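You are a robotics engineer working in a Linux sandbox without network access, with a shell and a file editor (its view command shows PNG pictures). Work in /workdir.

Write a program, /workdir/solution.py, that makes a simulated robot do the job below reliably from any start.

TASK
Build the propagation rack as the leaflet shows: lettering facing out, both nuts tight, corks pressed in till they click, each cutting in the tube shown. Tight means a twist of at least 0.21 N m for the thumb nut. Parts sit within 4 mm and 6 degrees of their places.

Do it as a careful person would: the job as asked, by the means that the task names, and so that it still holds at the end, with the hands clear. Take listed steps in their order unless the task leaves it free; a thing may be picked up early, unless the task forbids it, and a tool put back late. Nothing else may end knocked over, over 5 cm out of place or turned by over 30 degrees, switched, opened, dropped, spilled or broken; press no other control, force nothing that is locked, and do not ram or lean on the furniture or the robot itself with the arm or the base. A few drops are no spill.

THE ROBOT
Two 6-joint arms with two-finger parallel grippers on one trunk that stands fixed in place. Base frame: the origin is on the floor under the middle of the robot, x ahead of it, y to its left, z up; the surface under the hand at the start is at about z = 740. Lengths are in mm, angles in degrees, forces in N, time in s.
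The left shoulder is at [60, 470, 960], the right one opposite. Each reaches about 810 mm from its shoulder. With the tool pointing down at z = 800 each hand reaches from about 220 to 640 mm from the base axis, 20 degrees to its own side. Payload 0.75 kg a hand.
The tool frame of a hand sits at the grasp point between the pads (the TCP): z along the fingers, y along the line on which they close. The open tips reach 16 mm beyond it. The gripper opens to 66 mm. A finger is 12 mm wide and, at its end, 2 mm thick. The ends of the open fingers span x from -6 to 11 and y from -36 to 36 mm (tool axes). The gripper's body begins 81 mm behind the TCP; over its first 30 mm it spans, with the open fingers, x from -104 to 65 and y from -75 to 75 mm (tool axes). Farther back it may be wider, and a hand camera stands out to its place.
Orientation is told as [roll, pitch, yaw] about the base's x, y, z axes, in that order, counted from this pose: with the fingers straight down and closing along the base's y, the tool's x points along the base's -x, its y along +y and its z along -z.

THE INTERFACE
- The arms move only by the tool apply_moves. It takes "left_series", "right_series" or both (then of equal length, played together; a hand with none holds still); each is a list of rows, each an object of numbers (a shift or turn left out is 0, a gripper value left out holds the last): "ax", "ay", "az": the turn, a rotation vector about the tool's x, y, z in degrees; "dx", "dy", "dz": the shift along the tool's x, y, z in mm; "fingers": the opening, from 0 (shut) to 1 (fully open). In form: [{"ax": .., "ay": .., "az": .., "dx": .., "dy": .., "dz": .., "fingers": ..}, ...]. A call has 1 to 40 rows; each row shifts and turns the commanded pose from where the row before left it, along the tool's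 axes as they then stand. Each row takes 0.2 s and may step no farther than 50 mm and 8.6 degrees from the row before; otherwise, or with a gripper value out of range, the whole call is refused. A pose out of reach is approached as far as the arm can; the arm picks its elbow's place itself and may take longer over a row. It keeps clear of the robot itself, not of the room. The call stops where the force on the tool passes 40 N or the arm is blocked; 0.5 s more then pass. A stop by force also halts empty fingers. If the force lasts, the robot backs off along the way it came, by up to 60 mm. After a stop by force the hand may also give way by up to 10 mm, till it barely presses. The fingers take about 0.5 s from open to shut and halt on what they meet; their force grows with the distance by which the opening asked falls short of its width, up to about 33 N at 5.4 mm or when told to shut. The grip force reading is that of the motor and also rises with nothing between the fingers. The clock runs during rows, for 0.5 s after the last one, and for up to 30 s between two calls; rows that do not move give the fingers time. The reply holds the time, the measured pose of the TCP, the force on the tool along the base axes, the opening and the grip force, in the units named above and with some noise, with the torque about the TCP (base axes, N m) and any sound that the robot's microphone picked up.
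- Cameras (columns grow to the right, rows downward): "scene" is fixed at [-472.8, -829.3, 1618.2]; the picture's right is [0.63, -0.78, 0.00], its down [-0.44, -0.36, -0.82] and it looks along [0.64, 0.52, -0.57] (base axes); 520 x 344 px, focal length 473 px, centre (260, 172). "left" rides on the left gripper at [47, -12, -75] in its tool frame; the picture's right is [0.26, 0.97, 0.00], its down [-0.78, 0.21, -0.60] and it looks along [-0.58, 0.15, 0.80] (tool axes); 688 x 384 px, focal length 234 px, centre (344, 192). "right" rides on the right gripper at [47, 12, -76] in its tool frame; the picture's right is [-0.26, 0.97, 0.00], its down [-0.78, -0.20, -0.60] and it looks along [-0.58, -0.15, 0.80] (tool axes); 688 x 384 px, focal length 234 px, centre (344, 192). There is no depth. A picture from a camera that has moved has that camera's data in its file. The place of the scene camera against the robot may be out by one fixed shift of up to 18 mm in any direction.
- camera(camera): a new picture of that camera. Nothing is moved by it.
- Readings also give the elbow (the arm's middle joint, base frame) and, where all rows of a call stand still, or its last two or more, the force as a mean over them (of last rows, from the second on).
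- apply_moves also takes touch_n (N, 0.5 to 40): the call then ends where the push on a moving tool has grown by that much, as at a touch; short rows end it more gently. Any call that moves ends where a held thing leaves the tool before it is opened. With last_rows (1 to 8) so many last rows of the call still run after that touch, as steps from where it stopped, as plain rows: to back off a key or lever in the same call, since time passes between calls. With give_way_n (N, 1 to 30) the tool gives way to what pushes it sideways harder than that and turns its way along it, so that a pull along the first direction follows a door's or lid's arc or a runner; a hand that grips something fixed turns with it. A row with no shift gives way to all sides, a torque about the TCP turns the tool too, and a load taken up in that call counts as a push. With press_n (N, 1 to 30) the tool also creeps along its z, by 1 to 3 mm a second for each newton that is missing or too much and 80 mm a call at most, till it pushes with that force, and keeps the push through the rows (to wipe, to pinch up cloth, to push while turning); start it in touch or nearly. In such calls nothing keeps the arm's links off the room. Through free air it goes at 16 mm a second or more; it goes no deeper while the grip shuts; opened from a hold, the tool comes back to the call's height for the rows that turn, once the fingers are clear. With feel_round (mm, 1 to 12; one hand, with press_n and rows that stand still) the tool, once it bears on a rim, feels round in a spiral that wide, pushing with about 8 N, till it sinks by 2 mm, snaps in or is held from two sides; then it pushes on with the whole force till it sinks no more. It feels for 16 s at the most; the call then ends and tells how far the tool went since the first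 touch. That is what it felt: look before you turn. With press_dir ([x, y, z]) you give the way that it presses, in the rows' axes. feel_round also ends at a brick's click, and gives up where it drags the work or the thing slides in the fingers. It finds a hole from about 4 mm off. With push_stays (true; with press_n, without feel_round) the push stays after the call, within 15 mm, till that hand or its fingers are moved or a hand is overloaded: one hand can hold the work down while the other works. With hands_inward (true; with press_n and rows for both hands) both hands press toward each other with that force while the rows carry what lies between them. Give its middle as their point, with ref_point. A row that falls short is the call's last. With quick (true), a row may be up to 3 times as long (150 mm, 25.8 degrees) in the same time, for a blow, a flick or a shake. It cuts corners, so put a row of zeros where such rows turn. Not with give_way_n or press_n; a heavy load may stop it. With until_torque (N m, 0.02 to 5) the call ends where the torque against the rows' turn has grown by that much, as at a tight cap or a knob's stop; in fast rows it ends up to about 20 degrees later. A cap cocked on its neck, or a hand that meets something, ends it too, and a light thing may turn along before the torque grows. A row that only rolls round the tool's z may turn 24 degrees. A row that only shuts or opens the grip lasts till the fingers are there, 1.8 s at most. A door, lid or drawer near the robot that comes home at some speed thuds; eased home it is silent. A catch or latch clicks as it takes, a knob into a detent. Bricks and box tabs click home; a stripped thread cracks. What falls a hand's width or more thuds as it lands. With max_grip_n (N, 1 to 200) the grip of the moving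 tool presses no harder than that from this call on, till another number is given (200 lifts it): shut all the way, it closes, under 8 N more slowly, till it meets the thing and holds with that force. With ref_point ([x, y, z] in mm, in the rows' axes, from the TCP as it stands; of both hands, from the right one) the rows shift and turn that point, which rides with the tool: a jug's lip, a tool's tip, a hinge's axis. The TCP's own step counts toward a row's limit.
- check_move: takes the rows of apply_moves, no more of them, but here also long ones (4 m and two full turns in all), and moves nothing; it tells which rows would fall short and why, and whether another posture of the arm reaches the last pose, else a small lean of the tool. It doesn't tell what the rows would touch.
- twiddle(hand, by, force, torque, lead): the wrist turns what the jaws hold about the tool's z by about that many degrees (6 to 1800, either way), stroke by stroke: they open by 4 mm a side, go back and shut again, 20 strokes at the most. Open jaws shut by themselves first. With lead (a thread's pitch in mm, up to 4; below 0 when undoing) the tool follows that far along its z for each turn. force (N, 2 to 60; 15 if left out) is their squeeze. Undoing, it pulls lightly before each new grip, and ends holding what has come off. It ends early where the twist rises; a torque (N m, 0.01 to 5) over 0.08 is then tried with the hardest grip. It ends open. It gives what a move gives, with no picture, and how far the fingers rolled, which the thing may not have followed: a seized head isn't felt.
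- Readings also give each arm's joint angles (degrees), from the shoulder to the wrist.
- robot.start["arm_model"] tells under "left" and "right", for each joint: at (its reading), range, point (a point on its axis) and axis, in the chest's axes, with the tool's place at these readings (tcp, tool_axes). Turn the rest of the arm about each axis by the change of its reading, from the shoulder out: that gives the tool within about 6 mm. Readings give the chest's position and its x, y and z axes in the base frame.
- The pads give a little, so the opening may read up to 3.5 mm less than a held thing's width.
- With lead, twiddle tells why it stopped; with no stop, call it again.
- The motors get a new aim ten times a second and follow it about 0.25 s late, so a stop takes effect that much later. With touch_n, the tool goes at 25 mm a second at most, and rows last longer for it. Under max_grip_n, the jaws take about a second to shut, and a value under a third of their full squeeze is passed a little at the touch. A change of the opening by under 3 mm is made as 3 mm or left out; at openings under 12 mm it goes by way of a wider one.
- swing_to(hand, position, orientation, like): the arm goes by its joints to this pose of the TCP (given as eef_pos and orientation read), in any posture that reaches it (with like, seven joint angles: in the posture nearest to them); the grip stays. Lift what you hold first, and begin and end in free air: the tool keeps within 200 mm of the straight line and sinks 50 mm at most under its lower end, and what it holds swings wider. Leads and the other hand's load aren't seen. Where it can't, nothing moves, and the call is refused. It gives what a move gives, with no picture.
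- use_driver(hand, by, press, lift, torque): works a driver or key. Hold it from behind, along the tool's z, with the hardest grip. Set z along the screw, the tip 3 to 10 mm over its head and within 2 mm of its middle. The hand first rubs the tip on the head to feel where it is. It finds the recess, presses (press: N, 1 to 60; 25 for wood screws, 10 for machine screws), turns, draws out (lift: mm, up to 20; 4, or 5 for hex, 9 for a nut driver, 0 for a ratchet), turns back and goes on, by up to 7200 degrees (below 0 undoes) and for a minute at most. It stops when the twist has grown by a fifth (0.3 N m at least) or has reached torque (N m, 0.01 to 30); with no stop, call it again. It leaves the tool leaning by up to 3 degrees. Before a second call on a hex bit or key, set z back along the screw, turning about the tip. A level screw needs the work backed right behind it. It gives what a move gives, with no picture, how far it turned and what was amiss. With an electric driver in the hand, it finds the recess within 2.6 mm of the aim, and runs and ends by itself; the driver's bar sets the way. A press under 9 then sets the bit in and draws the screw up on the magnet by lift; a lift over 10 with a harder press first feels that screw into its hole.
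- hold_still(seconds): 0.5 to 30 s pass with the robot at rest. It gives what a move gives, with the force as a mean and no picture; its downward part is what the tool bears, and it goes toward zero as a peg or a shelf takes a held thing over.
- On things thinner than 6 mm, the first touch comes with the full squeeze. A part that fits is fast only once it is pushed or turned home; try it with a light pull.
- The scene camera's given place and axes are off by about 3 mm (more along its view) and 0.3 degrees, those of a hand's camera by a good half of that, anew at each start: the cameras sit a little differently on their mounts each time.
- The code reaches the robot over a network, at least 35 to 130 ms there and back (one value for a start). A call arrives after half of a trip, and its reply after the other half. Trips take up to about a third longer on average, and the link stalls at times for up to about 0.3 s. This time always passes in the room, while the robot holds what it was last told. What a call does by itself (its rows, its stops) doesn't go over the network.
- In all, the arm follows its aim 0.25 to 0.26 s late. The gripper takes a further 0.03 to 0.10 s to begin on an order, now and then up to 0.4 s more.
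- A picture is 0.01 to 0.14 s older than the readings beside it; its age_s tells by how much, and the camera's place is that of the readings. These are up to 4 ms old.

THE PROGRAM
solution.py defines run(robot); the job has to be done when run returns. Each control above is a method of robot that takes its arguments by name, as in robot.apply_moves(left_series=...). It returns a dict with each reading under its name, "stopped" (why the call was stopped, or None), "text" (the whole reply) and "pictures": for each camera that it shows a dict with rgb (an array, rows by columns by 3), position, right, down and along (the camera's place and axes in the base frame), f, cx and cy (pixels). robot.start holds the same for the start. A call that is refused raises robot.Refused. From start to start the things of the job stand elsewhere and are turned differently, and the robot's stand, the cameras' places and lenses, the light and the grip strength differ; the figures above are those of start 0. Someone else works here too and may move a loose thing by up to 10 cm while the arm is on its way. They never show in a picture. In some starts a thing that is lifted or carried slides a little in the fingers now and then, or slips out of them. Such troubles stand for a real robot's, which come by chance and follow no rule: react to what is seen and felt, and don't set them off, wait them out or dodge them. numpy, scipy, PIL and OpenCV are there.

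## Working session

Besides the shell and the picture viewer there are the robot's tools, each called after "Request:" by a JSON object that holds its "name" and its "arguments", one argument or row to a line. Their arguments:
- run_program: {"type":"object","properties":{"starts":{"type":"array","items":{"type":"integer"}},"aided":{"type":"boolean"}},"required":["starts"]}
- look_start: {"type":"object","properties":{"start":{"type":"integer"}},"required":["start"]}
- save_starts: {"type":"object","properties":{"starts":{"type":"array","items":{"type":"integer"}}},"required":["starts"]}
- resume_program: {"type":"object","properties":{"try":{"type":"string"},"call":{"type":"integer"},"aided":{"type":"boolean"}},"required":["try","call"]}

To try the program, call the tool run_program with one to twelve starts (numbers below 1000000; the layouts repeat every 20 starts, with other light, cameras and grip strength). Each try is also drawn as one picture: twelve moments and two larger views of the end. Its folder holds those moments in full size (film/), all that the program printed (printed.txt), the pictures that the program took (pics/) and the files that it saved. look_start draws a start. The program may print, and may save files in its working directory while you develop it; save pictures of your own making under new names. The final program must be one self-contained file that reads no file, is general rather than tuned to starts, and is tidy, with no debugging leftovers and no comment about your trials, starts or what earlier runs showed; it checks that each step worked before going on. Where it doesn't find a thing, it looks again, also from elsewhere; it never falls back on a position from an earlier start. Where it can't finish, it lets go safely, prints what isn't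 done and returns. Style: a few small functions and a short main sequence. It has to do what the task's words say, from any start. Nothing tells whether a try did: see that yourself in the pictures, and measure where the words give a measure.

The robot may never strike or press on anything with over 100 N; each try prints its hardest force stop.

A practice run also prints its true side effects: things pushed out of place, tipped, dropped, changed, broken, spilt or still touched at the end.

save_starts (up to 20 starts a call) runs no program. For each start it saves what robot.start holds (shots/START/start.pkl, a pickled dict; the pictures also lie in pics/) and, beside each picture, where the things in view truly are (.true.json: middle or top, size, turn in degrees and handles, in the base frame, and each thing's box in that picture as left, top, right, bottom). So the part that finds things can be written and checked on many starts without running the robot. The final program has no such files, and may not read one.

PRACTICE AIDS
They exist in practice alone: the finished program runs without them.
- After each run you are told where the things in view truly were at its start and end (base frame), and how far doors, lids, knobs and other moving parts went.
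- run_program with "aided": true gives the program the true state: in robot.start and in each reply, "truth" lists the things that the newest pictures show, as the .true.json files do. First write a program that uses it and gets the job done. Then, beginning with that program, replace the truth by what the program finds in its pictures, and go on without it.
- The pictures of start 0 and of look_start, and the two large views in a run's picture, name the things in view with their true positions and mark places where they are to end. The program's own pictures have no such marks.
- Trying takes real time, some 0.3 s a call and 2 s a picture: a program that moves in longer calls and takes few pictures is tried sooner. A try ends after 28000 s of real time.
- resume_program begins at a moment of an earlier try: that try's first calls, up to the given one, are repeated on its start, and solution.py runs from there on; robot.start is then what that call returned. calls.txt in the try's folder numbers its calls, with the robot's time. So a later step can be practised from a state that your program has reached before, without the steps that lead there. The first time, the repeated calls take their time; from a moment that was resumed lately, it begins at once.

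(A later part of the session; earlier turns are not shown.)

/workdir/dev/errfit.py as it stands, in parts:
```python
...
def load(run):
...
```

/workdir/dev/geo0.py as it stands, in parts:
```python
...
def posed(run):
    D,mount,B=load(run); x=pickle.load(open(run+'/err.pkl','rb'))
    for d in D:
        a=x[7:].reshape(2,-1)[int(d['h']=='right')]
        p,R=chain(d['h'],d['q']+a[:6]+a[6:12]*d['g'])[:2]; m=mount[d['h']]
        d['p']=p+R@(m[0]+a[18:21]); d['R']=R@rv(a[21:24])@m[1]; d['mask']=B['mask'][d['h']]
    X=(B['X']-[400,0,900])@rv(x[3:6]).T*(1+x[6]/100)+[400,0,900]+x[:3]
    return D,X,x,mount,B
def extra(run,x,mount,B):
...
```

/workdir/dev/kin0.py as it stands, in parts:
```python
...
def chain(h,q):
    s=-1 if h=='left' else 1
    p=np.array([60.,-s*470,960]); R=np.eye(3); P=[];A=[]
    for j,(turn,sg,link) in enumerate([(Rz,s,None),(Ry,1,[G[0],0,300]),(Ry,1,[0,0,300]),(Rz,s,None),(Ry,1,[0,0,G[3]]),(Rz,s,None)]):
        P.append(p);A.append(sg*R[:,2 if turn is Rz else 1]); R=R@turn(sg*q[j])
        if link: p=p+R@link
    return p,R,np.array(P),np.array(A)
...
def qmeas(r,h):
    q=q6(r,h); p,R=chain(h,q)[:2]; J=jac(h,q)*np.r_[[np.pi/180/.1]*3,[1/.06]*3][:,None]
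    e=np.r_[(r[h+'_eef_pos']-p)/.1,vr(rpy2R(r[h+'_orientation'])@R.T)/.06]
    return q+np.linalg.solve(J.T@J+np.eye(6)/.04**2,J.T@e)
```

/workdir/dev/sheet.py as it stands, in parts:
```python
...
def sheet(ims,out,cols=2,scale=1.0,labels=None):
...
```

View /workdir/start0/pics/000_scene.png

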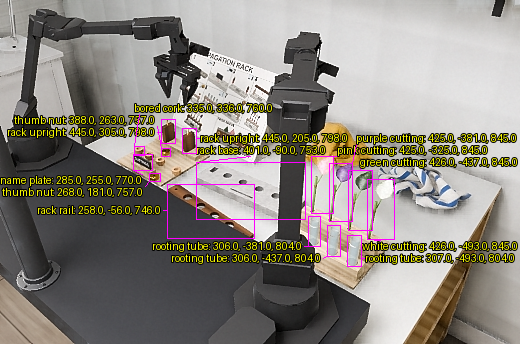

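```bash
cd /workdir; cat dev/boxfit.py dev/errfit.py dev/sheet.py up.py; cat shots/0/pics/*scene*.true.json | head -c 3500; ls shots/0/pics
```

```text
from kin0 import *
from scipy.optimize import least_squares
import itertools
C=np.array(list(itertools.product([-.5,.5],repeat=3)))
def corners(t): return (C*t['size'])@Rz(t['yaw']).T+t['centre']
def campose(c):
    R=np.array([c['right'],c['down'],c['along']]).T
    U,_,V=np.linalg.svd(R); return np.array(c['position']),U@V
def boxres(truth,p,R,f=233.8):
    out=[]
    for t in truth:
        if 'box' not in t or t['tilt']>1: continue
        P=(corners(t)-p)@R
        if P[:,2].min()<20: continue
        uv=P[:,:2]/P[:,2:]*f+[344,192]
        b=np.r_[uv.min(0),uv.max(0)]
        ok=np.array([t['box'][0]>0,t['box'][1]>0,t['box'][2]<687,t['box'][3]<383])
        out.append(((b-t['box'])*ok,t['name'],ok))
    return out
def fit(l):
    p,R=campose(l['pic'])
    def res(x): return np.r_[np.concatenate([r[0] for r in boxres(l['truth'],p+x[:3],rv(x[3:])@R)]),x*.01]
    r=least_squares(res,np.zeros(6),loss='soft_l1')
    return p+r.x[:3],rv(r.x[3:])@R,r
if __name__=='__main__':
    log=pickle.load(open('runs/003_start0/log.pkl','rb'))
    for i,l in enumerate([l for l in log if l['kind']=='pic']):
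        try: p,R,r=fit(l)
        except Exception as e: print(i,'x');continue
        print(i,r.x.round(1),r.fun.std().round(2),len(r.fun))
        if i in(0,14):
            for a in boxres(l['truth'],p,R): print('   ',a[1],a[0].round(1))
import sys
from kin0 import *
from boxfit import campose
from scipy.optimize import least_squares
np.set_printoptions(precision=2,suppress=True,linewidth=170,sign=' ')
def grav(h,q):
    p,R,P,A=chain(h,q)
    W=P[4];E=P[2];S=P[1]
    ms=[(0.8,S+(E-S)*.7,1),(0.35,E+(W-E)*.35,2),(0.5,E+(W-E)*.8,3),(0.1,W+(p-W)*.25,4),(0.65,W+(p-W)*.45+R@[-15,0,0],5)]
    return np.array([sum(m*9.81e-3*np.cross(c-P[j],[0,0,-1])@A[j] for m,c,k in ms if k>=j) for j in range(6)])
def load(run):
    log=pickle.load(open(run+'/log.pkl','rb')); B=pickle.load(open(run+'/ba.pkl','rb'))
    st=log[0]['rep']; L=[l for l in log if l['kind']=='pic' and l['cam']!='scene']
    mount={}
    for h in('left','right'):
        A=[]
        for l in L:
            if l['h']==h:
                p=np.array(l['rep'][h+'_eef_pos']);R=rpy2R(l['rep'][h+'_orientation']);c,Rc=campose(l['pic']); A.append(np.r_[R.T@(c-p),vr(R.T@Rc)])
        a=np.median(A,0); mount[h]=(a[:3],rv(a[3:]))
    out=[];prev={}
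    for i,l in enumerate(L):
        h=l['h'];c,Rc=campose(l['pic']);R=Rc@mount[h][1].T;p=c-R@mount[h][0]; q=ik(h,p,R,q6(l['rep'],h))
        out.append(dict(h=h,q=q,d=np.sign(q-prev.get(h,q)),g=grav(h,q),c=B['pos'][i],Rc=B['rot'][i],n=((B['obs'][:,0]==i)&(B['e']<1)).sum(),pic=l['pic'])); prev[h]=q
    return out,mount,B
if __name__=='__main__':
  for run in sys.argv[1:]:
    D,mount,B=load(run); D=[d for d in D if d['n']>60]
    for use in('o','og','ogd','ogds'):
        def res(x):
            out=[]
            for d in D:
                a=x[7:].reshape(2,-1)[int(d['h']=='right')]
                dq=a[:6]+a[6:12]*d['g']*('g' in use)+a[12:18]*d['d']*('d' in use)+a[24:30]*np.tanh(d['g']/.05)*('s' in use)
                p,R=chain(d['h'],d['q']+dq)[:2]; m=mount[d['h']]
                c=p+R@(m[0]+a[18:21]); Rc=R@rv(a[21:24])@m[1]
                cb=(rv(x[3:6])@(d['c']-[400,0,900]))*(1+x[6]/100)+[400,0,900]+x[:3]
                out.append(np.r_[c-cb,5*vr(Rc@(rv(x[3:6])@d['Rc']).T)])
            return np.r_[np.ravel(out),x[7:]*np.tile([.1]*18+[.5]*3+[4]*3+[.3]*6,2)]
        r=least_squares(res,np.zeros(67),loss='soft_l1',max_nfev=8)
        E=r.fun[:6*len(D)].reshape(-1,6)/[1,1,1,5,5,5]
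        print(run,use,'res',E.std(0),'gauge',r.x[:7])
        if use in('ogd','ogds'): print(r.x[7:].reshape(10,6))
import sys,cv2,numpy as np,glob
def sheet(ims,out,cols=2,scale=1.0,labels=None):
    ims=[cv2.resize(np.ascontiguousarray(i),None,fx=scale,fy=scale,interpolation=cv2.INTER_CUBIC if scale>1 else cv2.INTER_AREA) for i in ims]
    h=max(i.shape[0] for i in ims); w=max(i.shape[1] for i in ims)
    rows=(len(ims)+cols-1)//cols
    S=np.zeros((rows*h,cols*w,3),np.uint8)
    for k,i in enumerate(ims):
        y,x=k//cols*h,k%cols*w
        S[y:y+i.shape[0],x:x+i.shape[1]]=i
        cv2.putText(S,str(labels[k] if labels else k),(x+4,y+16),0,0.5,(0,0,255),1,cv2.LINE_AA)
    cv2.imwrite(out,S)
if __name__=='__main__':
    out,cols,scale=sys.argv[1],int(sys.argv[2]),float(sys.argv[3])
    fs=sys.argv[4:]
    sheet([cv2.imread(f) for f in fs],out,cols,scale,[f.split('/')[-1][:-4] for f in fs])
import sys,cv2
p=sys.argv[1]; s=float(sys.argv[2]); out=sys.argv[3]
im=cv2.imread(p)
a=sys.argv[4:]
rot='r' in a
a=[x for x in a if x!='r']
if a:
    x0,y0,x1,y1=map(int,a); im=im[y0:y1,x0:x1]
im=cv2.resize(im,None,fx=s,fy=s,interpolation=cv2.INTER_CUBIC)
if rot: im=im[::-1,::-1]
cv2.imwrite(out,im)
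{"time_s": 0.0, "things": [{"name": "rack base", "centre": [401.0, -90.0, 753.0], "size": [340.0, 100.0, 27.0], "yaw": -86.0, "tilt": 0, "foot_top_z": [740.0, 767.0], "box": [196, 162, 305, 219]}, {"name": "rack rail", "centre": [258.0, -56.0, 746.0], "size": [330.0, 44.0, 12.0], "yaw": -96.0, "tilt": 0, "foot_top_z": [740.0, 752.0], "box": [167, 184, 254, 238]}, {"name": "name plate", "centre": [285.0, 255.0, 770.0], "size": [80.0, 5.0, 42.0], "yaw": -90.0, "tilt": 0, "foot_top_z": [749.0, 791.0], "box": [133, 154, 152, 170]}, {"name": "rack upright", "centre": [445.0, 305.0, 798.0], "size": [16.0, 44.0, 97.0], "yaw": -90.0, "tilt": 0, "foot_top_z": [750.0, 847.0], "box": [161, 119, 175, 143]}, {"name": "rack upright", "centre": [445.0, 205.0, 798.0], "size": [16.0, 44.0, 97.0], "yaw": -90.0, "tilt": 0, "foot_top_z": [750.0, 847.0], "box": [182, 128, 196, 153]}, {"name": "rooting tube", "centre": [306.0, -325.0, 804.0], "size": [25.0, 24.0, 110.0], "yaw": -90.0, "tilt": 0, "foot_top_z": [749.0, 859.0]}, {"name": "green cutting", "centre": [426.0, -437.0, 845.0], "size": [43.0, 78.0, 196.0], "yaw": -90.0, "tilt": 3, "foot_top_z": [745.0, 945.0], "box": [348, 170, 372, 230]}, {"name": "rooting tube", "centre": [306.0, -381.0, 804.0], "size": [25.0, 24.0, 110.0], "yaw": -90.0, "tilt": 0, "foot_top_z": [749.0, 859.0], "box": [308, 216, 320, 246]}, {"name": "pink cutting", "centre": [425.0, -325.0, 845.0], "size": [43.0, 78.0, 196.0], "yaw": -90.0, "tilt": 3, "foot_top_z": [745.0, 945.0], "box": [311, 156, 333, 213]}, {"name": "rooting tube", "centre": [306.0, -437.0, 804.0], "size": [25.0, 24.0, 110.0], "yaw": -90.0, "tilt": 0, "foot_top_z": [749.0, 859.0], "box": [327, 225, 340, 256]}, {"name": "white cutting", "centre": [426.0, -493.0, 845.0], "size": [43.0, 78.0, 196.0],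 "yaw": -90.0, "tilt": 3, "foot_top_z": [745.0, 945.0], "box": [367, 179, 394, 239]}, {"name": "rooting tube", "centre": [307.0, -493.0, 804.0], "size": [25.0, 24.0, 110.0], "yaw": -90.0, "tilt": 0, "foot_top_z": [749.0, 859.0], "box": [347, 235, 361, 266]}, {"name": "purple cutting", "centre": [425.0, -381.0, 845.0], "size": [43.0, 78.0, 196.0], "yaw": -90.0, "tilt": 3, "foot_top_z": [745.0, 945.0], "box": [329, 163, 352, 221]}, {"name": "thumb nut", "centre": [388.0, 263.0, 757.0], "size": [30.0, 30.0, 16.0], "yaw": -88.0, "tilt": 0, "foot_top_z": [749.0, 765.0], "box": [161, 148, 170, 156]}, {"name": "thumb nut", "centre": [268.0, 181.0, 757.0], "size": [30.0, 30.0, 16.0], "yaw": -69.0, "tilt": 0, "foot_top_z": [749.0, 765.0], "box": [149, 173, 160, 181]}, {"name": "bored cork", "centre": [335.0, 336.0, 760.0], "size": [30.0, 29.0, 22.0], "yaw": -90.0, "tilt": 0, "foot_top_z": [749.0, 771.0], "box": [134, 146, 144, 155]}]}000_left.json
000_left.png
000_left.true.json
000_right.json
000_right.png
000_right.true.json
000_scene.json
000_scene.png
000_scene.true.json
```

```bash
cd /workdir; ls runs/003_start0/pics | grep png | head -40; python3 dev/sheet.py v/a.png 3 0.75 $(ls runs/003_start0/pics/*.png | grep -v scene | sed -n 3,14p)
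```

```text
000_left.png
000_right.png
000_scene.png
045_left.png
050_left.png
055_left.png
059_left.png
064_left.png
069_left.png
074_left.png
079_left.png
084_left.png
088_left.png
093_left.png
098_left.png
102_left.png
107_left.png
112_right.png
116_right.png
121_right.png
126_right.png
130_right.png
135_right.png
140_right.png
144_right.png
149_right.png
154_right.png
```

View /workdir/v/a.png

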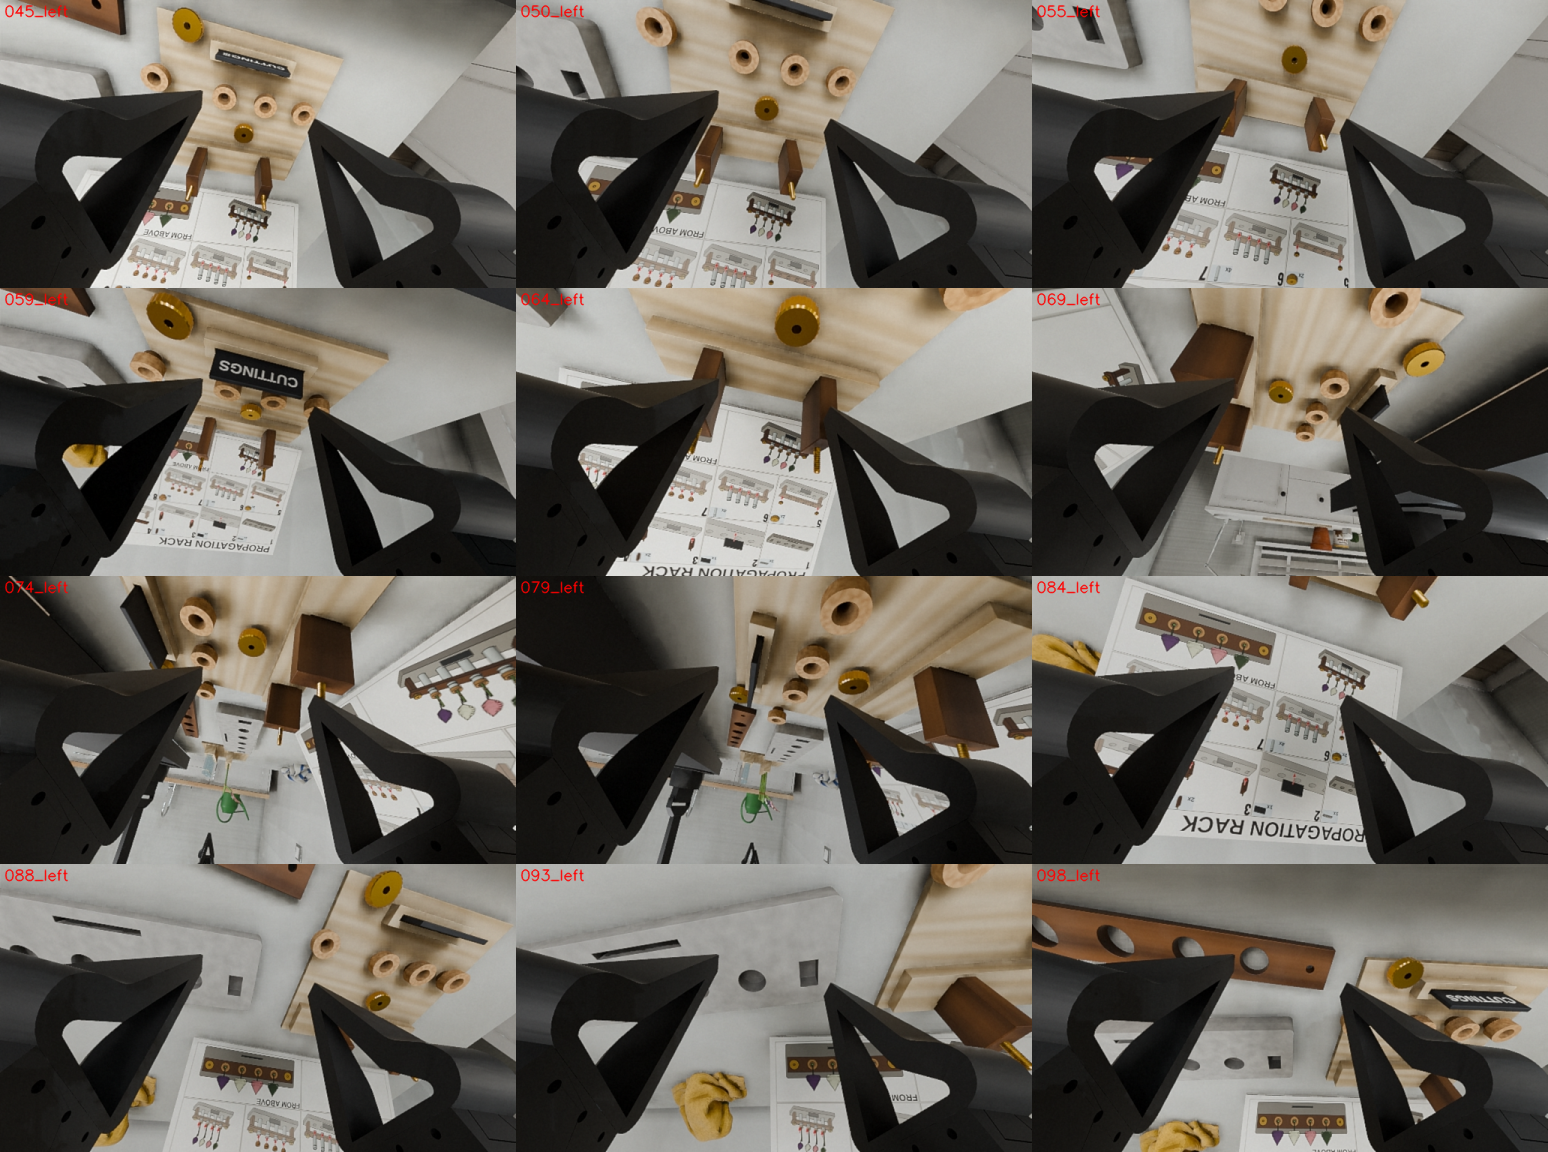

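```bash
cd /workdir; ls runs/007_start0/pics | grep png | tr '\n' ' '; python3 dev/sheet.py v/a.png 2 1.1 $(ls runs/007_start0/pics/*.png | tail -7 | head -6)
```

```text
000_left.png 000_right.png 000_scene.png 003_left.png 006_left.png 008_left.png 010_left.png 013_left.png 015_left.png 017_left.png 021_right.png 023_right.png 026_right.png 028_right.png 030_right.png 033_right.png 035_right.png 039_left.png 042_left.png 044_left.png 047_left.png 049_left.png 055_right.png 057_right.png 059_right.png 062_right.png 064_right.png 067_right.png 069_right.png 
```

View /workdir/v/a.png

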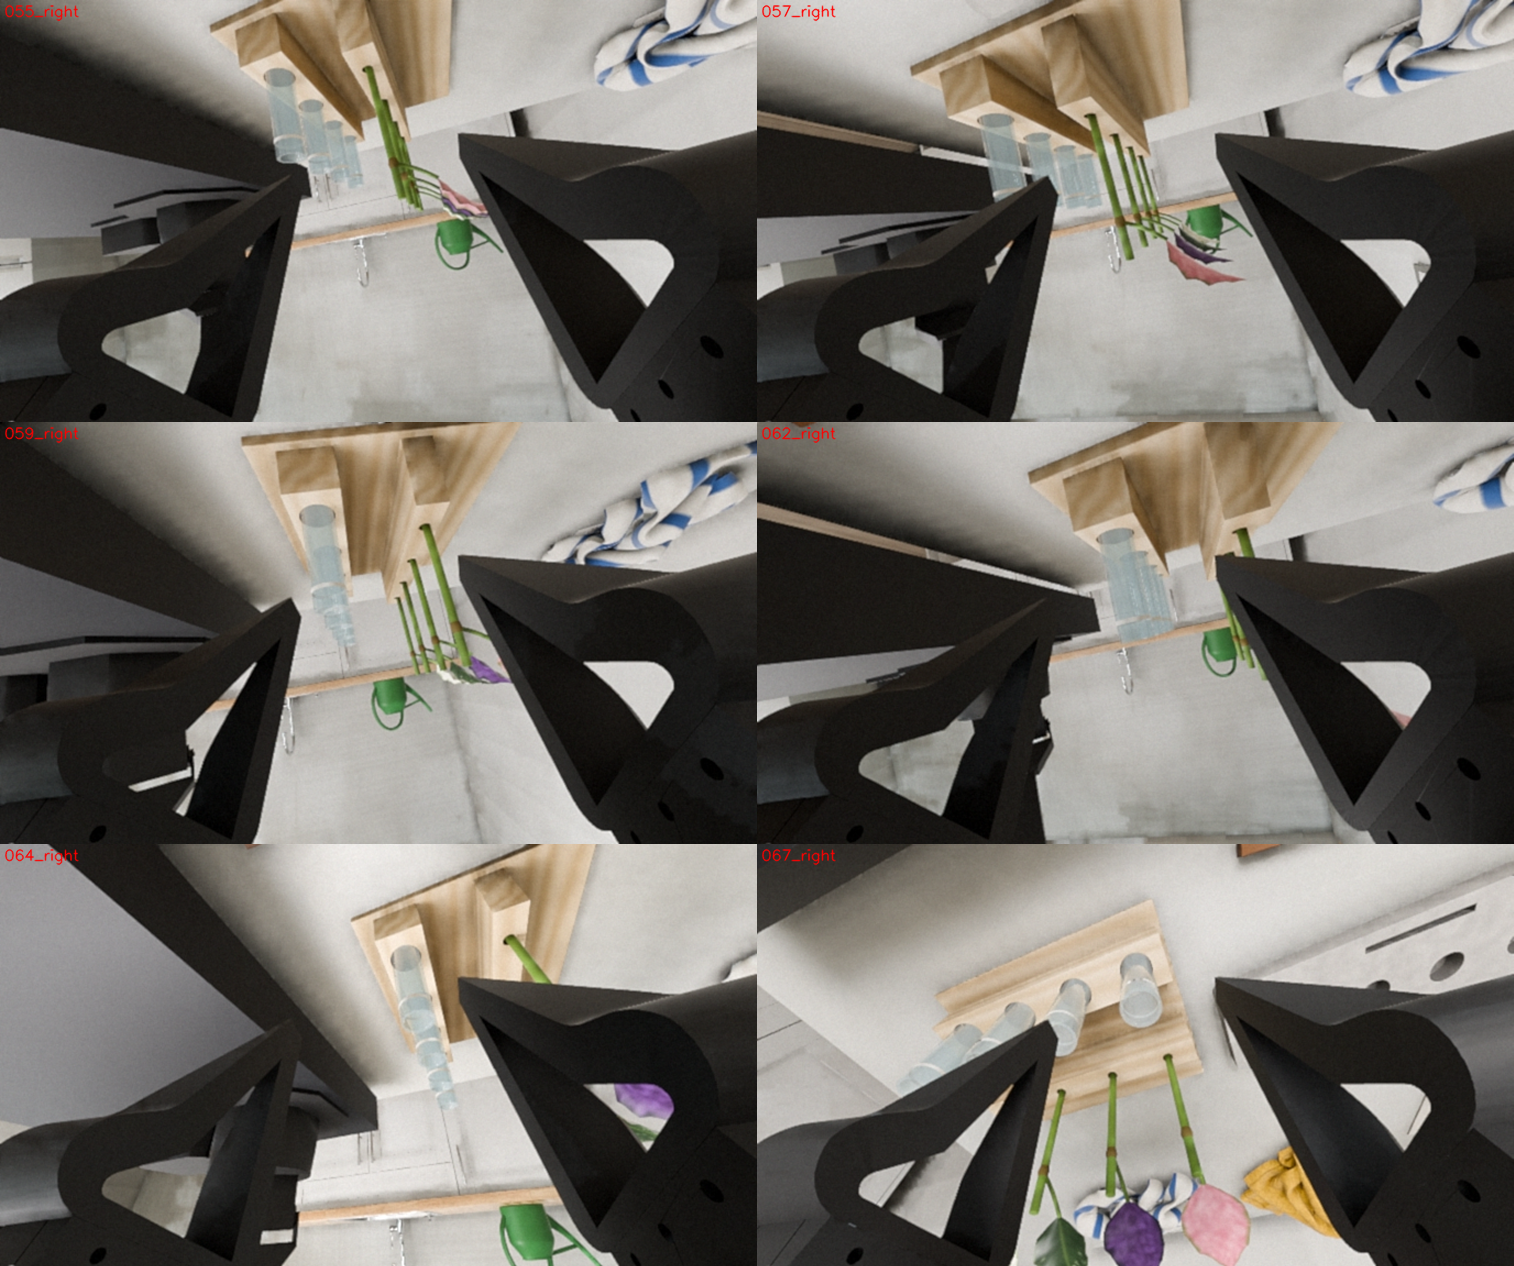

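```bash
cd /workdir; python3 - <<'E'
import sys; sys.path.insert(0,'dev')
from sheet import *
fs=['039_left','042_left','044_left','047_left','049_left']
ims=[cv2.imread(f'runs/007_start0/pics/{f}.png')[::-1,::-1][40:384,170:520] for f in fs]
ims=[(255*(i/255.)**.6).astype('u1') for i in ims]
sheet(ims,'v/a.png',3,1.5,fs)
fs=['003_left','006_left','008_left','010_left','013_left','015_left']
ims=[cv2.imread(f'runs/007_start0/pics/{f}.png') for f in fs]
ims=[(255*(i/255.)**.6).astype('u1') for i in ims]
sheet(ims,'v/b.png',2,1,fs)
E
```

```text
(no output)
```

View /workdir/v/a.png

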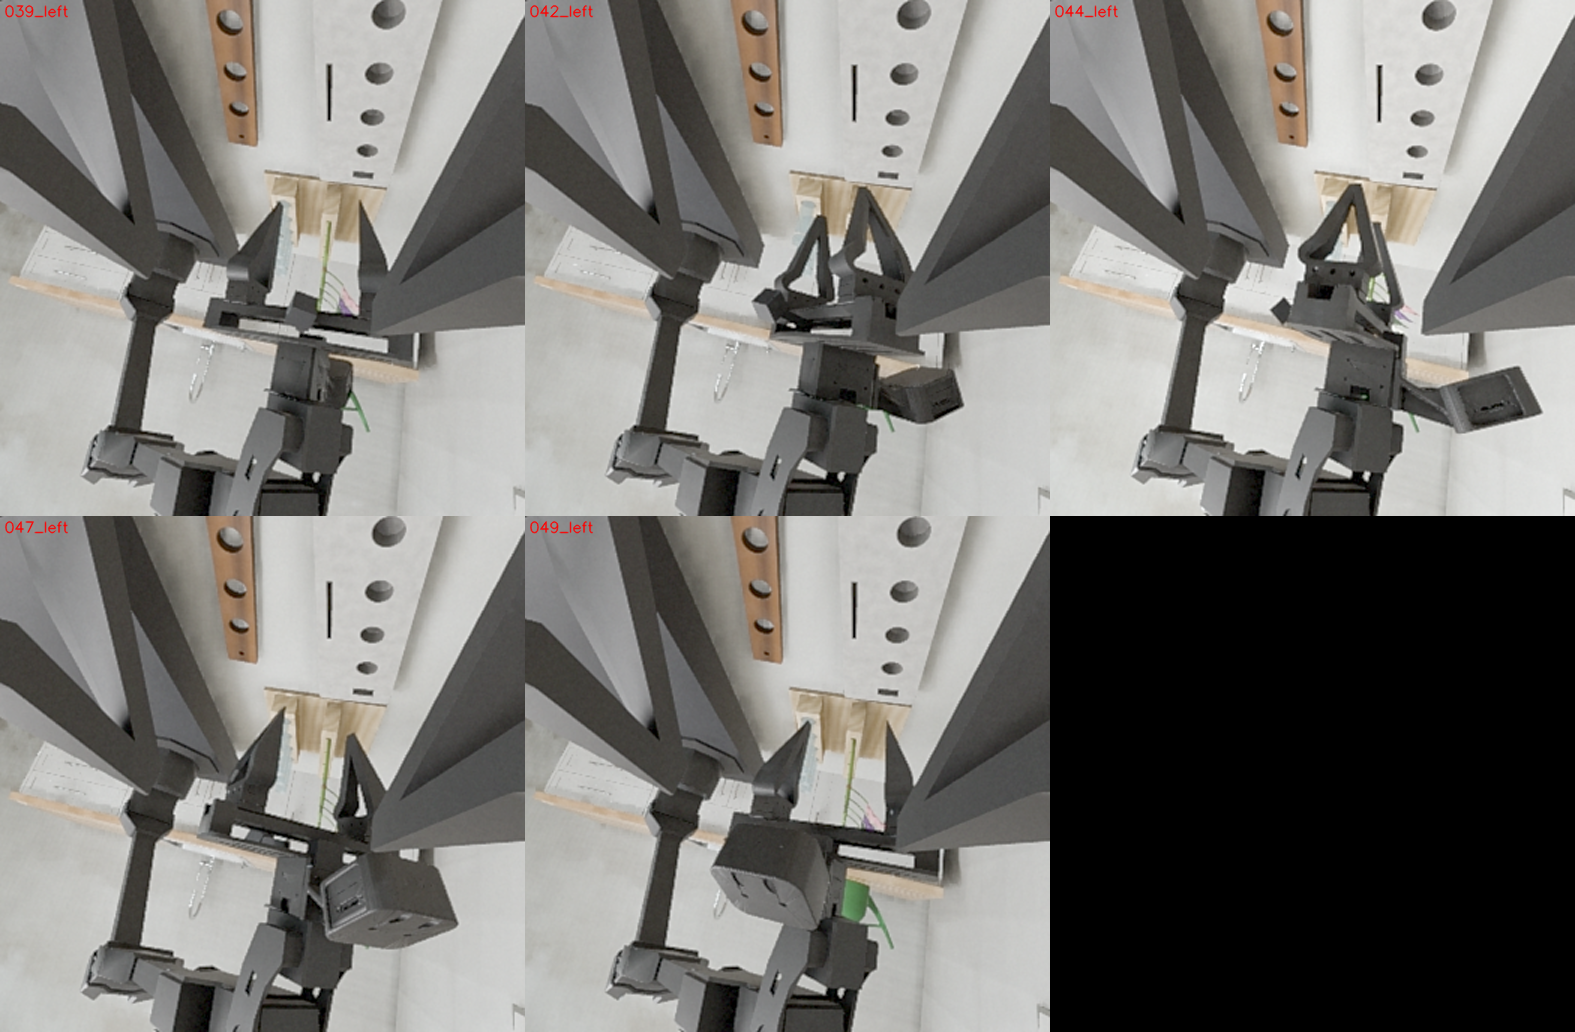

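View /workdir/v/b.png

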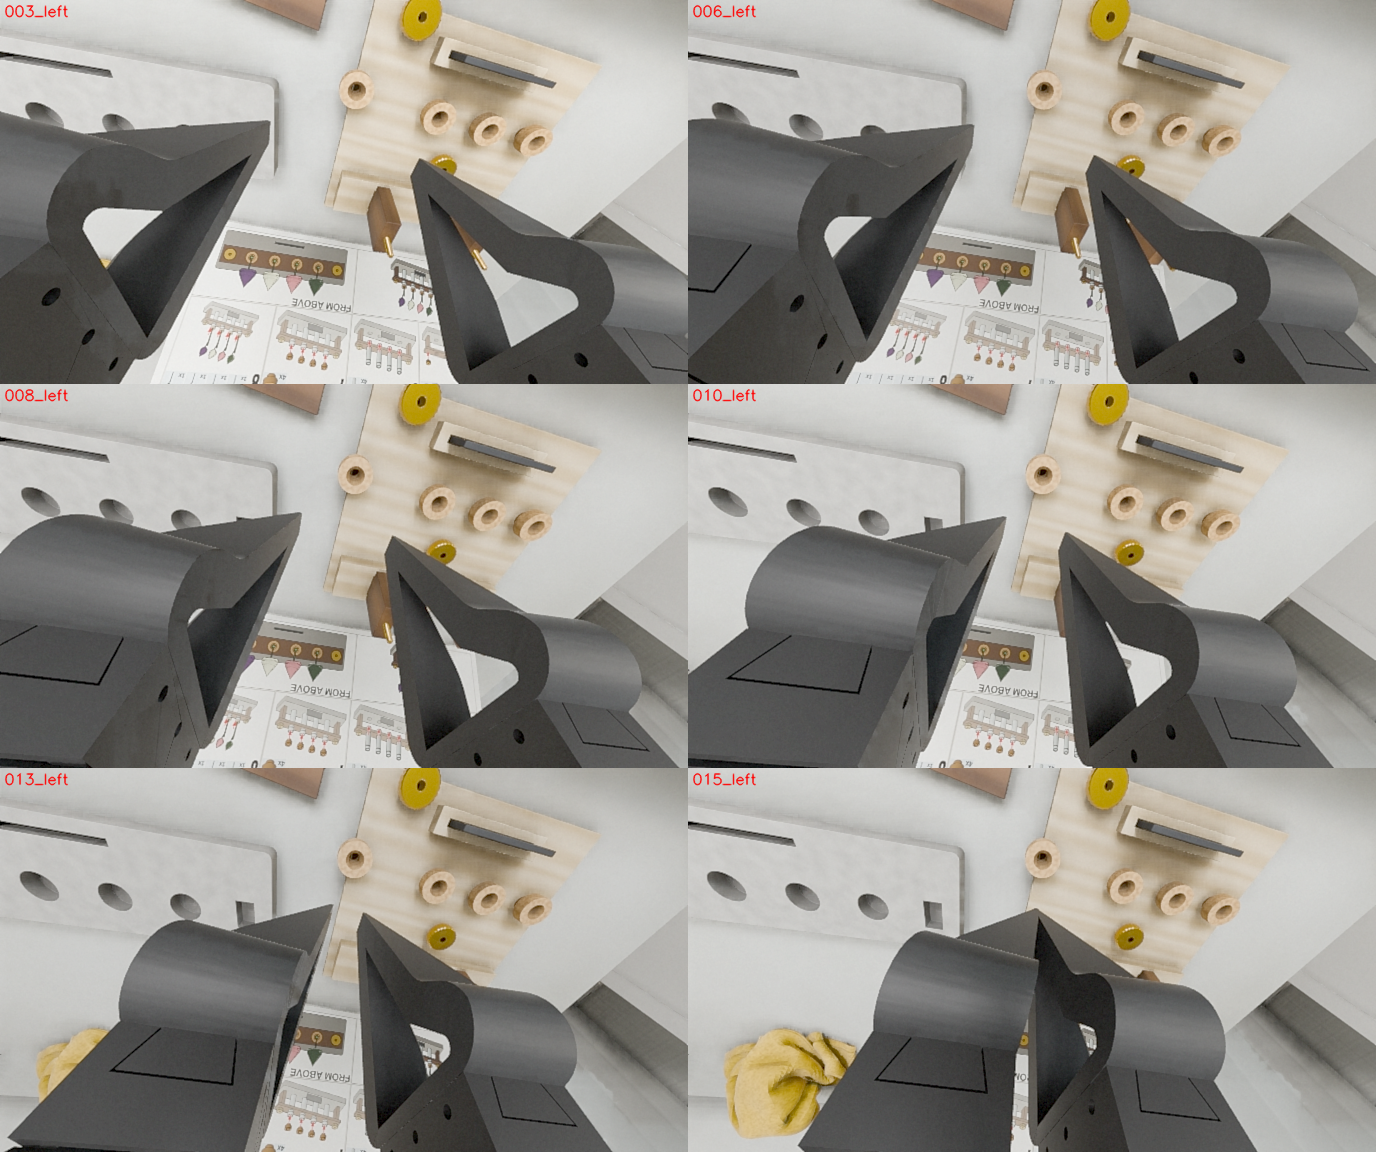

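```bash
cd /workdir; cat > dev/fing.py <<'E'
from geo0 import *
D,X,x,mount,B=posed('runs/004_start0')
print(x[7:].reshape(10,6))
log=pickle.load(open('runs/007_start0/log.pkl','rb'))
def tm(h):
    a=x[7:].reshape(2,-1)[int(h=='right')];m=mount[h]
    return m[0]+a[18:21], rv(a[21:24])@m[1]
O=[l for l in log if l.get('tag')=='open']
print([l['rep'][l['h']+'_gripper_width'] for l in O])
def ray(h,uv):
    c,R=tm(h); return c,R@np.r_[(np.array(uv)-[343.5,191.5])/233.8,1]
def tri(obs,side):
    A=[];b=[]
    for h,w,uv in obs:
        c,d=ray(h,uv); d/=np.linalg.norm(d); c=c-[0,side*w/2,0]
        M=np.eye(3)-np.outer(d,d); A.append(M); b.append(M@c)
    p,res=np.linalg.lstsq(np.vstack(A),np.concatenate(b),rcond=None)[:2]; return p,res
if __name__=='__main__':
    W=[l['rep']['left_gripper_width'] for l in O[:6]]
    pts={'near tip +x':(-1,[(0,(270,121)),(2,(301,129)),(3,(317,133)),(4,(333,137))]),
    'near tip -x':(-1,[(0,(269,141)),(1,(283,146)),(2,(298,149))]),
    'far tip +x':(1,[(0,(419,159)),(1,(406,156)),(2,(392,152)),(3,(378,149)),(4,(364,145))]),
    'far tip -x':(1,[(0,(411,177)),(1,(399,174)),(2,(385,171)),(4,(358,164))]),
    'near low corner':(-1,[(0,(146,359)),(1,(172,361)),(2,(203,364))]),
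    'far low corner':(1,[(2,(412,378)),(3,(392,377)),(4,(370,376))]),
    'near square':(-1,[(2,(124,254)),(3,(184,265)),(4,(236,273)),(5,(298,282))]),
    'near square outer':(-1,[(2,(37,242)),(3,(103,252)),(4,(158,260)),(5,(227,272))]),
    'near carriage outer low':(-1,[(4,(8,370)),(5,(111,378))]),
    'near carriage outer':(-1,[(3,(65,242)),(4,(125,250)),(5,(192,259))]),
    'near knuckle top outer':(-1,[(2,(60,131)),(3,(135,142)),(4,(180,152)),(5,(240,163))]),
    'far knuckle outer':(1,[(1,(668,295)),(2,(640,293)),(3,(608,288)),(4,(577,285)),(5,(537,280))]),
    'near root inner':(-1,[(0,(170,161)),(1,(207,169)),(2,(240,174))]),
    }
    for k,(s,o) in pts.items(): print(k,*tri([('left',W[i],uv) for i,uv in o],s))
E
python3 dev/fing.py
```

```text
[[-0.15 -0.68  0.06 -1.13  2.58 -0.2 ]
 [ 0.    0.01  0.03  0.05  0.04  0.01]
 [ 0.    0.    0.    0.    0.    0.  ]
 [ 1.18 -0.14 -2.38  0.1   0.09 -0.  ]
 [ 0.    0.    0.    0.    0.    0.  ]
 [-0.71 -0.99  0.44  3.31  0.08  3.21]
 [ 0.    0.03  0.05 -0.12  0.02  0.04]
 [ 0.    0.    0.    0.    0.    0.  ]
 [ 0.77  1.11 -0.25  0.11 -0.3  -0.  ]
 [ 0.    0.    0.    0.    0.    0.  ]]
[66.0, 53.0, 40.0, 26.0, 13.0, 0.0, 66.0, 66.0, 53.0, 40.0, 26.0, 13.0, 0.0, 66.0]
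near tip +x [ 7.2  -0.25 16.73] [ 0.13]
near tip -x [-3.08 -0.36 18.36] [ 0.3]
far tip +x [  6.59   1.1   17.55] [ 0.13]
far tip -x [-2.42  0.96 15.83] [ 0.16]
near low corner [-27.93  -8.75 -56.44] [ 0.31]
far low corner [-31.85  10.35 -54.36] [ 0.22]
near square [ 20.32 -11.64 -60.54] [ 0.78]
near square outer [ 20.22 -20.34 -60.47] [ 0.97]
near carriage outer low [ 22.44 -23.77 -71.87] [ 0.]
near carriage outer [ 21.16 -24.07 -60.37] [ 0.22]
near knuckle top outer [ 29.34 -21.87 -51.03] [ 1.1]
far knuckle outer [ 25.13  24.02 -56.7 ] [ 1.33]
near root inner [ 17.88  -6.16 -37.84] [ 0.13]
```

```bash
cd /workdir; cat > dev/fing2.py <<'E'
from fing import *
from scipy.spatial import ConvexHull
import itertools
box=lambda *r:np.array(list(itertools.product(*r)),float)
blade=np.array([(7,0,17),(-3,0,17),(7,2,17),(-3,2,17),(19,6,-40),(19,18,-40),(-31,9,-55),(-31,23,-55),(20,8,-60),(20,24,-60)],float)
kn=np.array([(20+10*np.cos(a),y,-50+10*np.sin(a)) for a in np.arange(8)*np.pi/4+.39 for y in(7,24)])
car=box((-24,21),(9,24),(-81,-58))
body=[box((-22,22),(-75,75),(-106,-81)),box((-25,30),(-24,24),(-160,-106)),box((-11,11),(-21,21),(-21,21))[:,::-1]@Ry(25).T+[-88,0,-116],box((38,60),(-24,24),(-90,-68))]
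def draw(im,P,col,s):
    H=ConvexHull(P)
    for i,nb in enumerate(H.neighbors):
        for k,j in enumerate(nb):
            if H.equations[i,:3]@H.equations[j,:3]>.999: continue
            if H.equations[i,3]<0 and H.equations[j,3]<0: continue
            a,b=P[np.delete(H.simplices[i],k)]
            L=a+np.linspace(0,1,30)[:,None]*(b-a); L=L[L[:,2]>3]
            if len(L)>1: cv2.polylines(im,[((L[:,:2]/L[:,2:]*233.8+[344,192])*s).astype('i4')],0,col,1)
def fingers(w): return [(P+[0,w/2,0])*[1,s,1] for P in(blade,kn,car) for s in(1,-1)]
br=lambda l,s:cv2.resize((255*(l['pic']['rgb'][:,:,::-1]/255.)**.6).astype('u1'),None,fx=s,fy=s,interpolation=cv2.INTER_CUBIC)
ims=[]
for l in [O[0],O[4],O[7],O[10]]:
    h=l['h'];c,R=tm(h);im=br(l,1)
    for P in fingers(l['rep'][h+'_gripper_width']): draw(im,(P-c)@R,(0,255,0),1)
    ims.append(im)
sheet(ims,'v/a.png',2,1)
E=extra('runs/007_start0',x,mount,B); G=[(l,e) for l,e in zip([l for l in log if l['kind']=='pic'],E) if l['tag']=='grip']
ims=[]
for l,e in G[::2]:
    a=x[7:].reshape(2,-1)[1]; p,R=chain('right',qmeas(l['other'],'right')+a[:6])[:2]; im=br(l,2)
    for P in fingers(66)+body: draw(im,(P@R.T+p-e['p'])@e['R'],(0,255,0),2)
    ims.append(im[::-1,::-1][200:768,440:1000])
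sheet(ims,'v/b.png',3,1)
E
python3 dev/fing2.py >/dev/null
```

```text
(no output)
```

View /workdir/v/a.png

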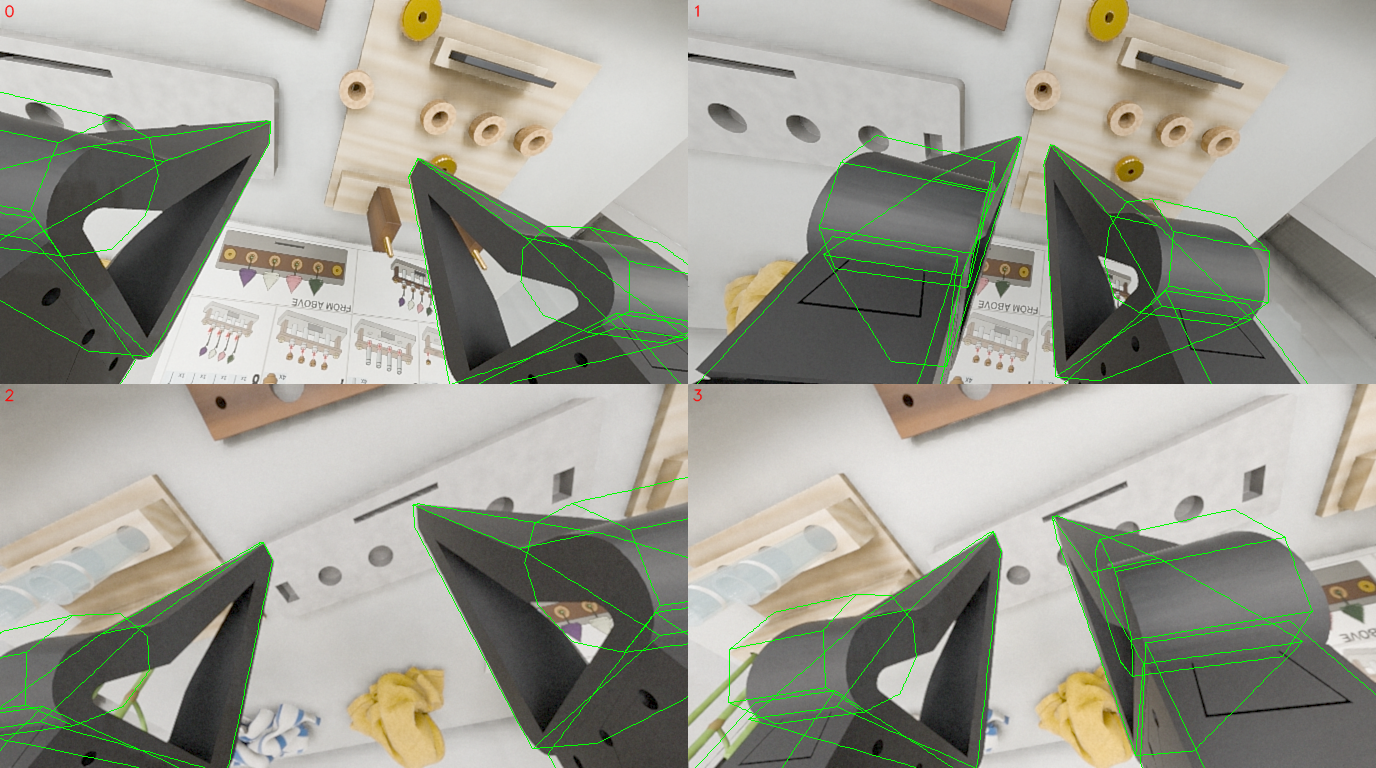

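View /workdir/v/b.png

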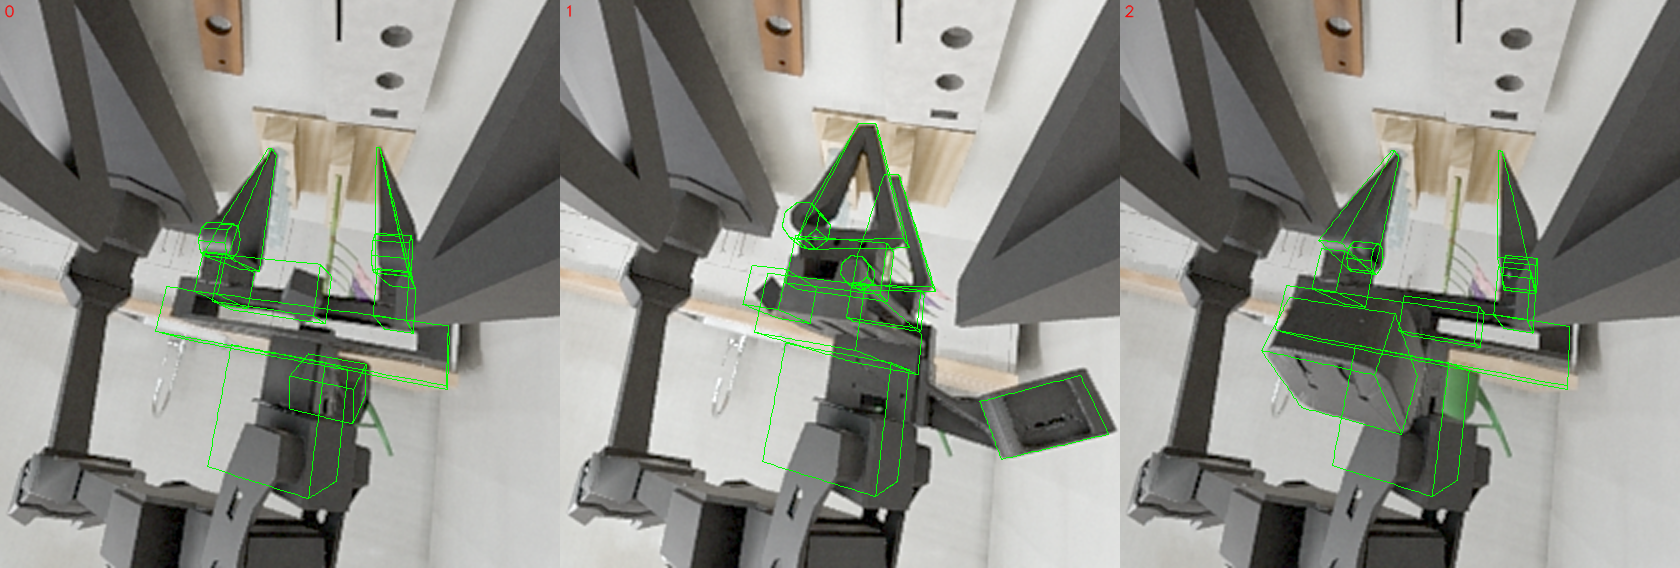

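```bash
cd /workdir; python3 - <<'E'
import pickle,numpy as np
np.set_printoptions(precision=1,suppress=True,linewidth=170)
for s in range(20):
    d=pickle.load(open(f'shots/{s}/start.pkl','rb'))
    if s==0: print(d.keys()); print(str(d['arm_model']['left'])[:900])
    m=d['arm_model']
    j=[v for v in m['left'].values() if isinstance(v,list)][0]
    print(s,d['chest position'],d['left_eef_pos'],d['right_eef_pos'],[round(d['pictures'][c]['f'],1) for c in('left','right')],j[0]['point'] if isinstance(j[0],dict) else '')
E
cat runs/007_start0/calls.txt | head -5; ls runs/007_start0; sed -n 1,40p dev/ba.py
```

```text
dict_keys(['stopped', 'text', 'time', 'left_eef_pos', 'left_orientation', 'left_contact_force', 'left_torque', 'left_gripper_width', 'left_gripper_force', 'left_joint angles', 'left_elbow', 'right_eef_pos', 'right_orientation', 'right_contact_force', 'right_torque', 'right_gripper_width', 'right_gripper_force', 'right_joint angles', 'right_elbow', 'chest position', 'chest axes', 'pictures', 'arm_model'])
{'at': [52.52, 20.04, 0.0, 69.26, 0.05, 92.01, 52.36], 'range': [[-175.0, 175.0], [-104.0, 70.0], [0.0, 0.0], [2.0, 178.0], [-175.0, 175.0], [-105.0, 126.0], [-175.0, 175.0]], 'point': [[60.0, 470.0, -48.0], [60.0, 470.0, 0.0], [60.0, 470.0, 0.0], [156.6, 344.0, 261.4], [278.3, 185.3, 263.9], [339.1, 106.0, 265.1], [337.6, 107.8, 160.4]], 'axis': [[0.0, 0.0, -1.0], [0.7936, 0.6085, 0.0], [0.0, 0.0, 0.0], [0.7936, 0.6085, 0.0], [-0.6085, 0.7935, -0.0122], [0.7936, 0.6085, -0.0009], [0.0147, -0.0176, 0.9997]], 'slides': [False, False, False, False, False, False, False], 'tcp': [336.3, 109.5, 65.4], 'tool_axes': [[-0.9999, 0.0019, 0.0139], [0.0022, 0.9998, 0.0176], [-0.0139, 0.0176, -0.9997]]}
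0 [0.1, -0.1, 960.1] [336.1, 109.8, 1025.5] [382.9, -269.0, 1057.1] [233.8, 233.8] 
1 [-0.0, -0.0, 960.0] [278.2, 79.8, 1091.8] [426.3, -283.9, 1026.6] [233.8, 233.8] 
2 [-0.0, -0.1, 960.1] [314.5, 162.5, 1077.6] [326.5, -134.5, 1025.8] [233.8, 233.8] 
3 [0.1, 0.0, 960.0] [318.7, 153.4, 1026.1] [264.6, -117.3, 1090.8] [233.8, 233.8] 
4 [0.1, 0.0, 960.1] [303.9, 181.5, 1075.5] [339.2, -93.4, 1024.4] [233.8, 233.8] 
5 [0.1, 0.1, 959.8] [345.8, 71.0, 1024.7] [350.7, -227.4, 1076.3] [233.8, 233.8] 
6 [0.1, 0.1, 959.9] [338.4, 101.9, 1025.0] [324.0, -140.4, 1025.9] [233.8, 233.8] 
7 [-0.0, 0.1, 960.1] [329.6, 128.1, 1025.6] [369.7, -244.2, 1069.4] [233.8, 233.8] 
8 [-0.0, -0.1, 959.8] [342.0, 86.1, 1030.8] [367.7, -197.1, 1037.7] [233.8, 233.8] 
9 [0.1, 0.2, 959.9] [267.4, 112.0, 1062.8] [324.8, -138.1, 1056.6] [233.8, 233.8] 
10 [-0.0, -0.2, 959.9] [345.8, 71.1, 1024.7] [295.2, -195.5, 1098.8] [233.8, 233.8] 
11 [-0.1, 0.2, 959.8] [346.7, 69.0, 1024.4] [345.9, -235.0, 1026.8] [233.8, 233.8] 
12 [-0.0, -0.0, 960.0] [335.9, 111.2, 1025.3] [334.1, -113.4, 1025.3] [233.8, 233.8] 
13 [-0.0, 0.0, 960.1] [273.3, 96.7, 1072.1] [259.4, -128.9, 1089.1] [233.8, 233.8] 
14 [-0.2, -0.2, 960.0] [321.5, 147.9, 1046.7] [275.2, -88.3, 1065.1] [233.8, 233.8] 
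15 [-0.0, -0.0, 960.0] [263.7, 120.6, 1065.8] [368.9, -195.4, 1026.0] [233.8, 233.8] 
16 [-0.1, -0.1, 960.0] [346.2, 70.1, 1024.8] [361.6, -303.2, 1103.1] [233.8, 233.8] 
17 [0.1, 0.1, 959.9] [324.6, 141.1, 1026.2] [339.4, -93.1, 1024.8] [233.8, 233.8] 
18 [-0.1, 0.2, 960.0] [331.8, 122.3, 1026.0] [368.7, -196.1, 1026.0] [233.8, 233.8] 
19 [0.0, -0.2, 959.9] [352.5, 22.1, 1023.9] [317.9, -353.0, 1114.2] [233.8, 233.8] 
1 1.8 s apply_moves
2 3.6 s apply_moves
3 3.7 s camera
4 5.5 s apply_moves
5 5.6 s camera
calls.txt
film
film.png
log.pkl
pics
printed.txt
solution.py
import sys,cv2
from kin0 import *
from boxfit import campose
import scipy.sparse as sp, scipy.sparse.linalg as spl
np.set_printoptions(precision=2,suppress=True,linewidth=170,sign=' ')
run=sys.argv[1]
log=pickle.load(open(run+'/log.pkl','rb'))
L=[l for l in log if l['kind']=='pic' and l['cam']!='scene']
F=233.8
mask={}
for h in('left','right'):
    g=np.array([l['pic']['rgb'].max(2) for l in L if l['h']==h])
    m=(np.percentile(g,85,axis=0)<110).astype('u1'); mask[h]=1-cv2.dilate(m,np.ones((9,9),'u1'))
sift=cv2.SIFT_create(1500,contrastThreshold=.015)
K=[];D=[];pos=[];rot=[]
for l in L:
    k,d=sift.detectAndCompute(cv2.cvtColor(l['pic']['rgb'],cv2.COLOR_RGB2GRAY),mask[l['h']])
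    K.append((np.array([x.pt for x in k])+.25-[344,192])/F); d=np.sqrt(d/d.sum(1,keepdims=True)); D.append(d)
    p,R=campose(l['pic']);pos.append(p);rot.append(R)
pos=np.array(pos);rot=np.array(rot);pos0=pos.copy();rot0=rot.copy()
def rays(i): 
    r=np.c_[K[i],np.ones(len(K[i]))]@rot[i].T; return r/np.linalg.norm(r,axis=1,keepdims=True)
raw={}
for i in range(len(L)):
    for j in range(i):
        S=D[i]@D[j].T; b=S.argmax(1); s1=S.max(1); mut=S.argmax(0)[b]==np.arange(len(b)); S[np.arange(len(b)),b]=0; s2=S.max(1)
        ok=mut&((1-s1)<.6*(1-s2))
        raw[i,j]=(np.nonzero(ok)[0],b[ok])
def tracks(tol,first):
    par={}
    def find(x):
        while par.setdefault(x,x)!=x: par[x]=par[par[x]]; x=par[x]
        return x
    RR=[rays(i) for i in range(len(L))]
    for (i,j),(a,b) in raw.items():
        if len(a)<(12 if first else 3): continue
        t=pos[j]-pos[i]; t/=np.linalg.norm(t); n=np.cross(t,RR[j][b]); n/=np.linalg.norm(n,axis=1,keepdims=True)
        ok=abs((n*RR[i][a]).sum(1))<tol
        a,b=a[ok],b[ok]
        if first:
```

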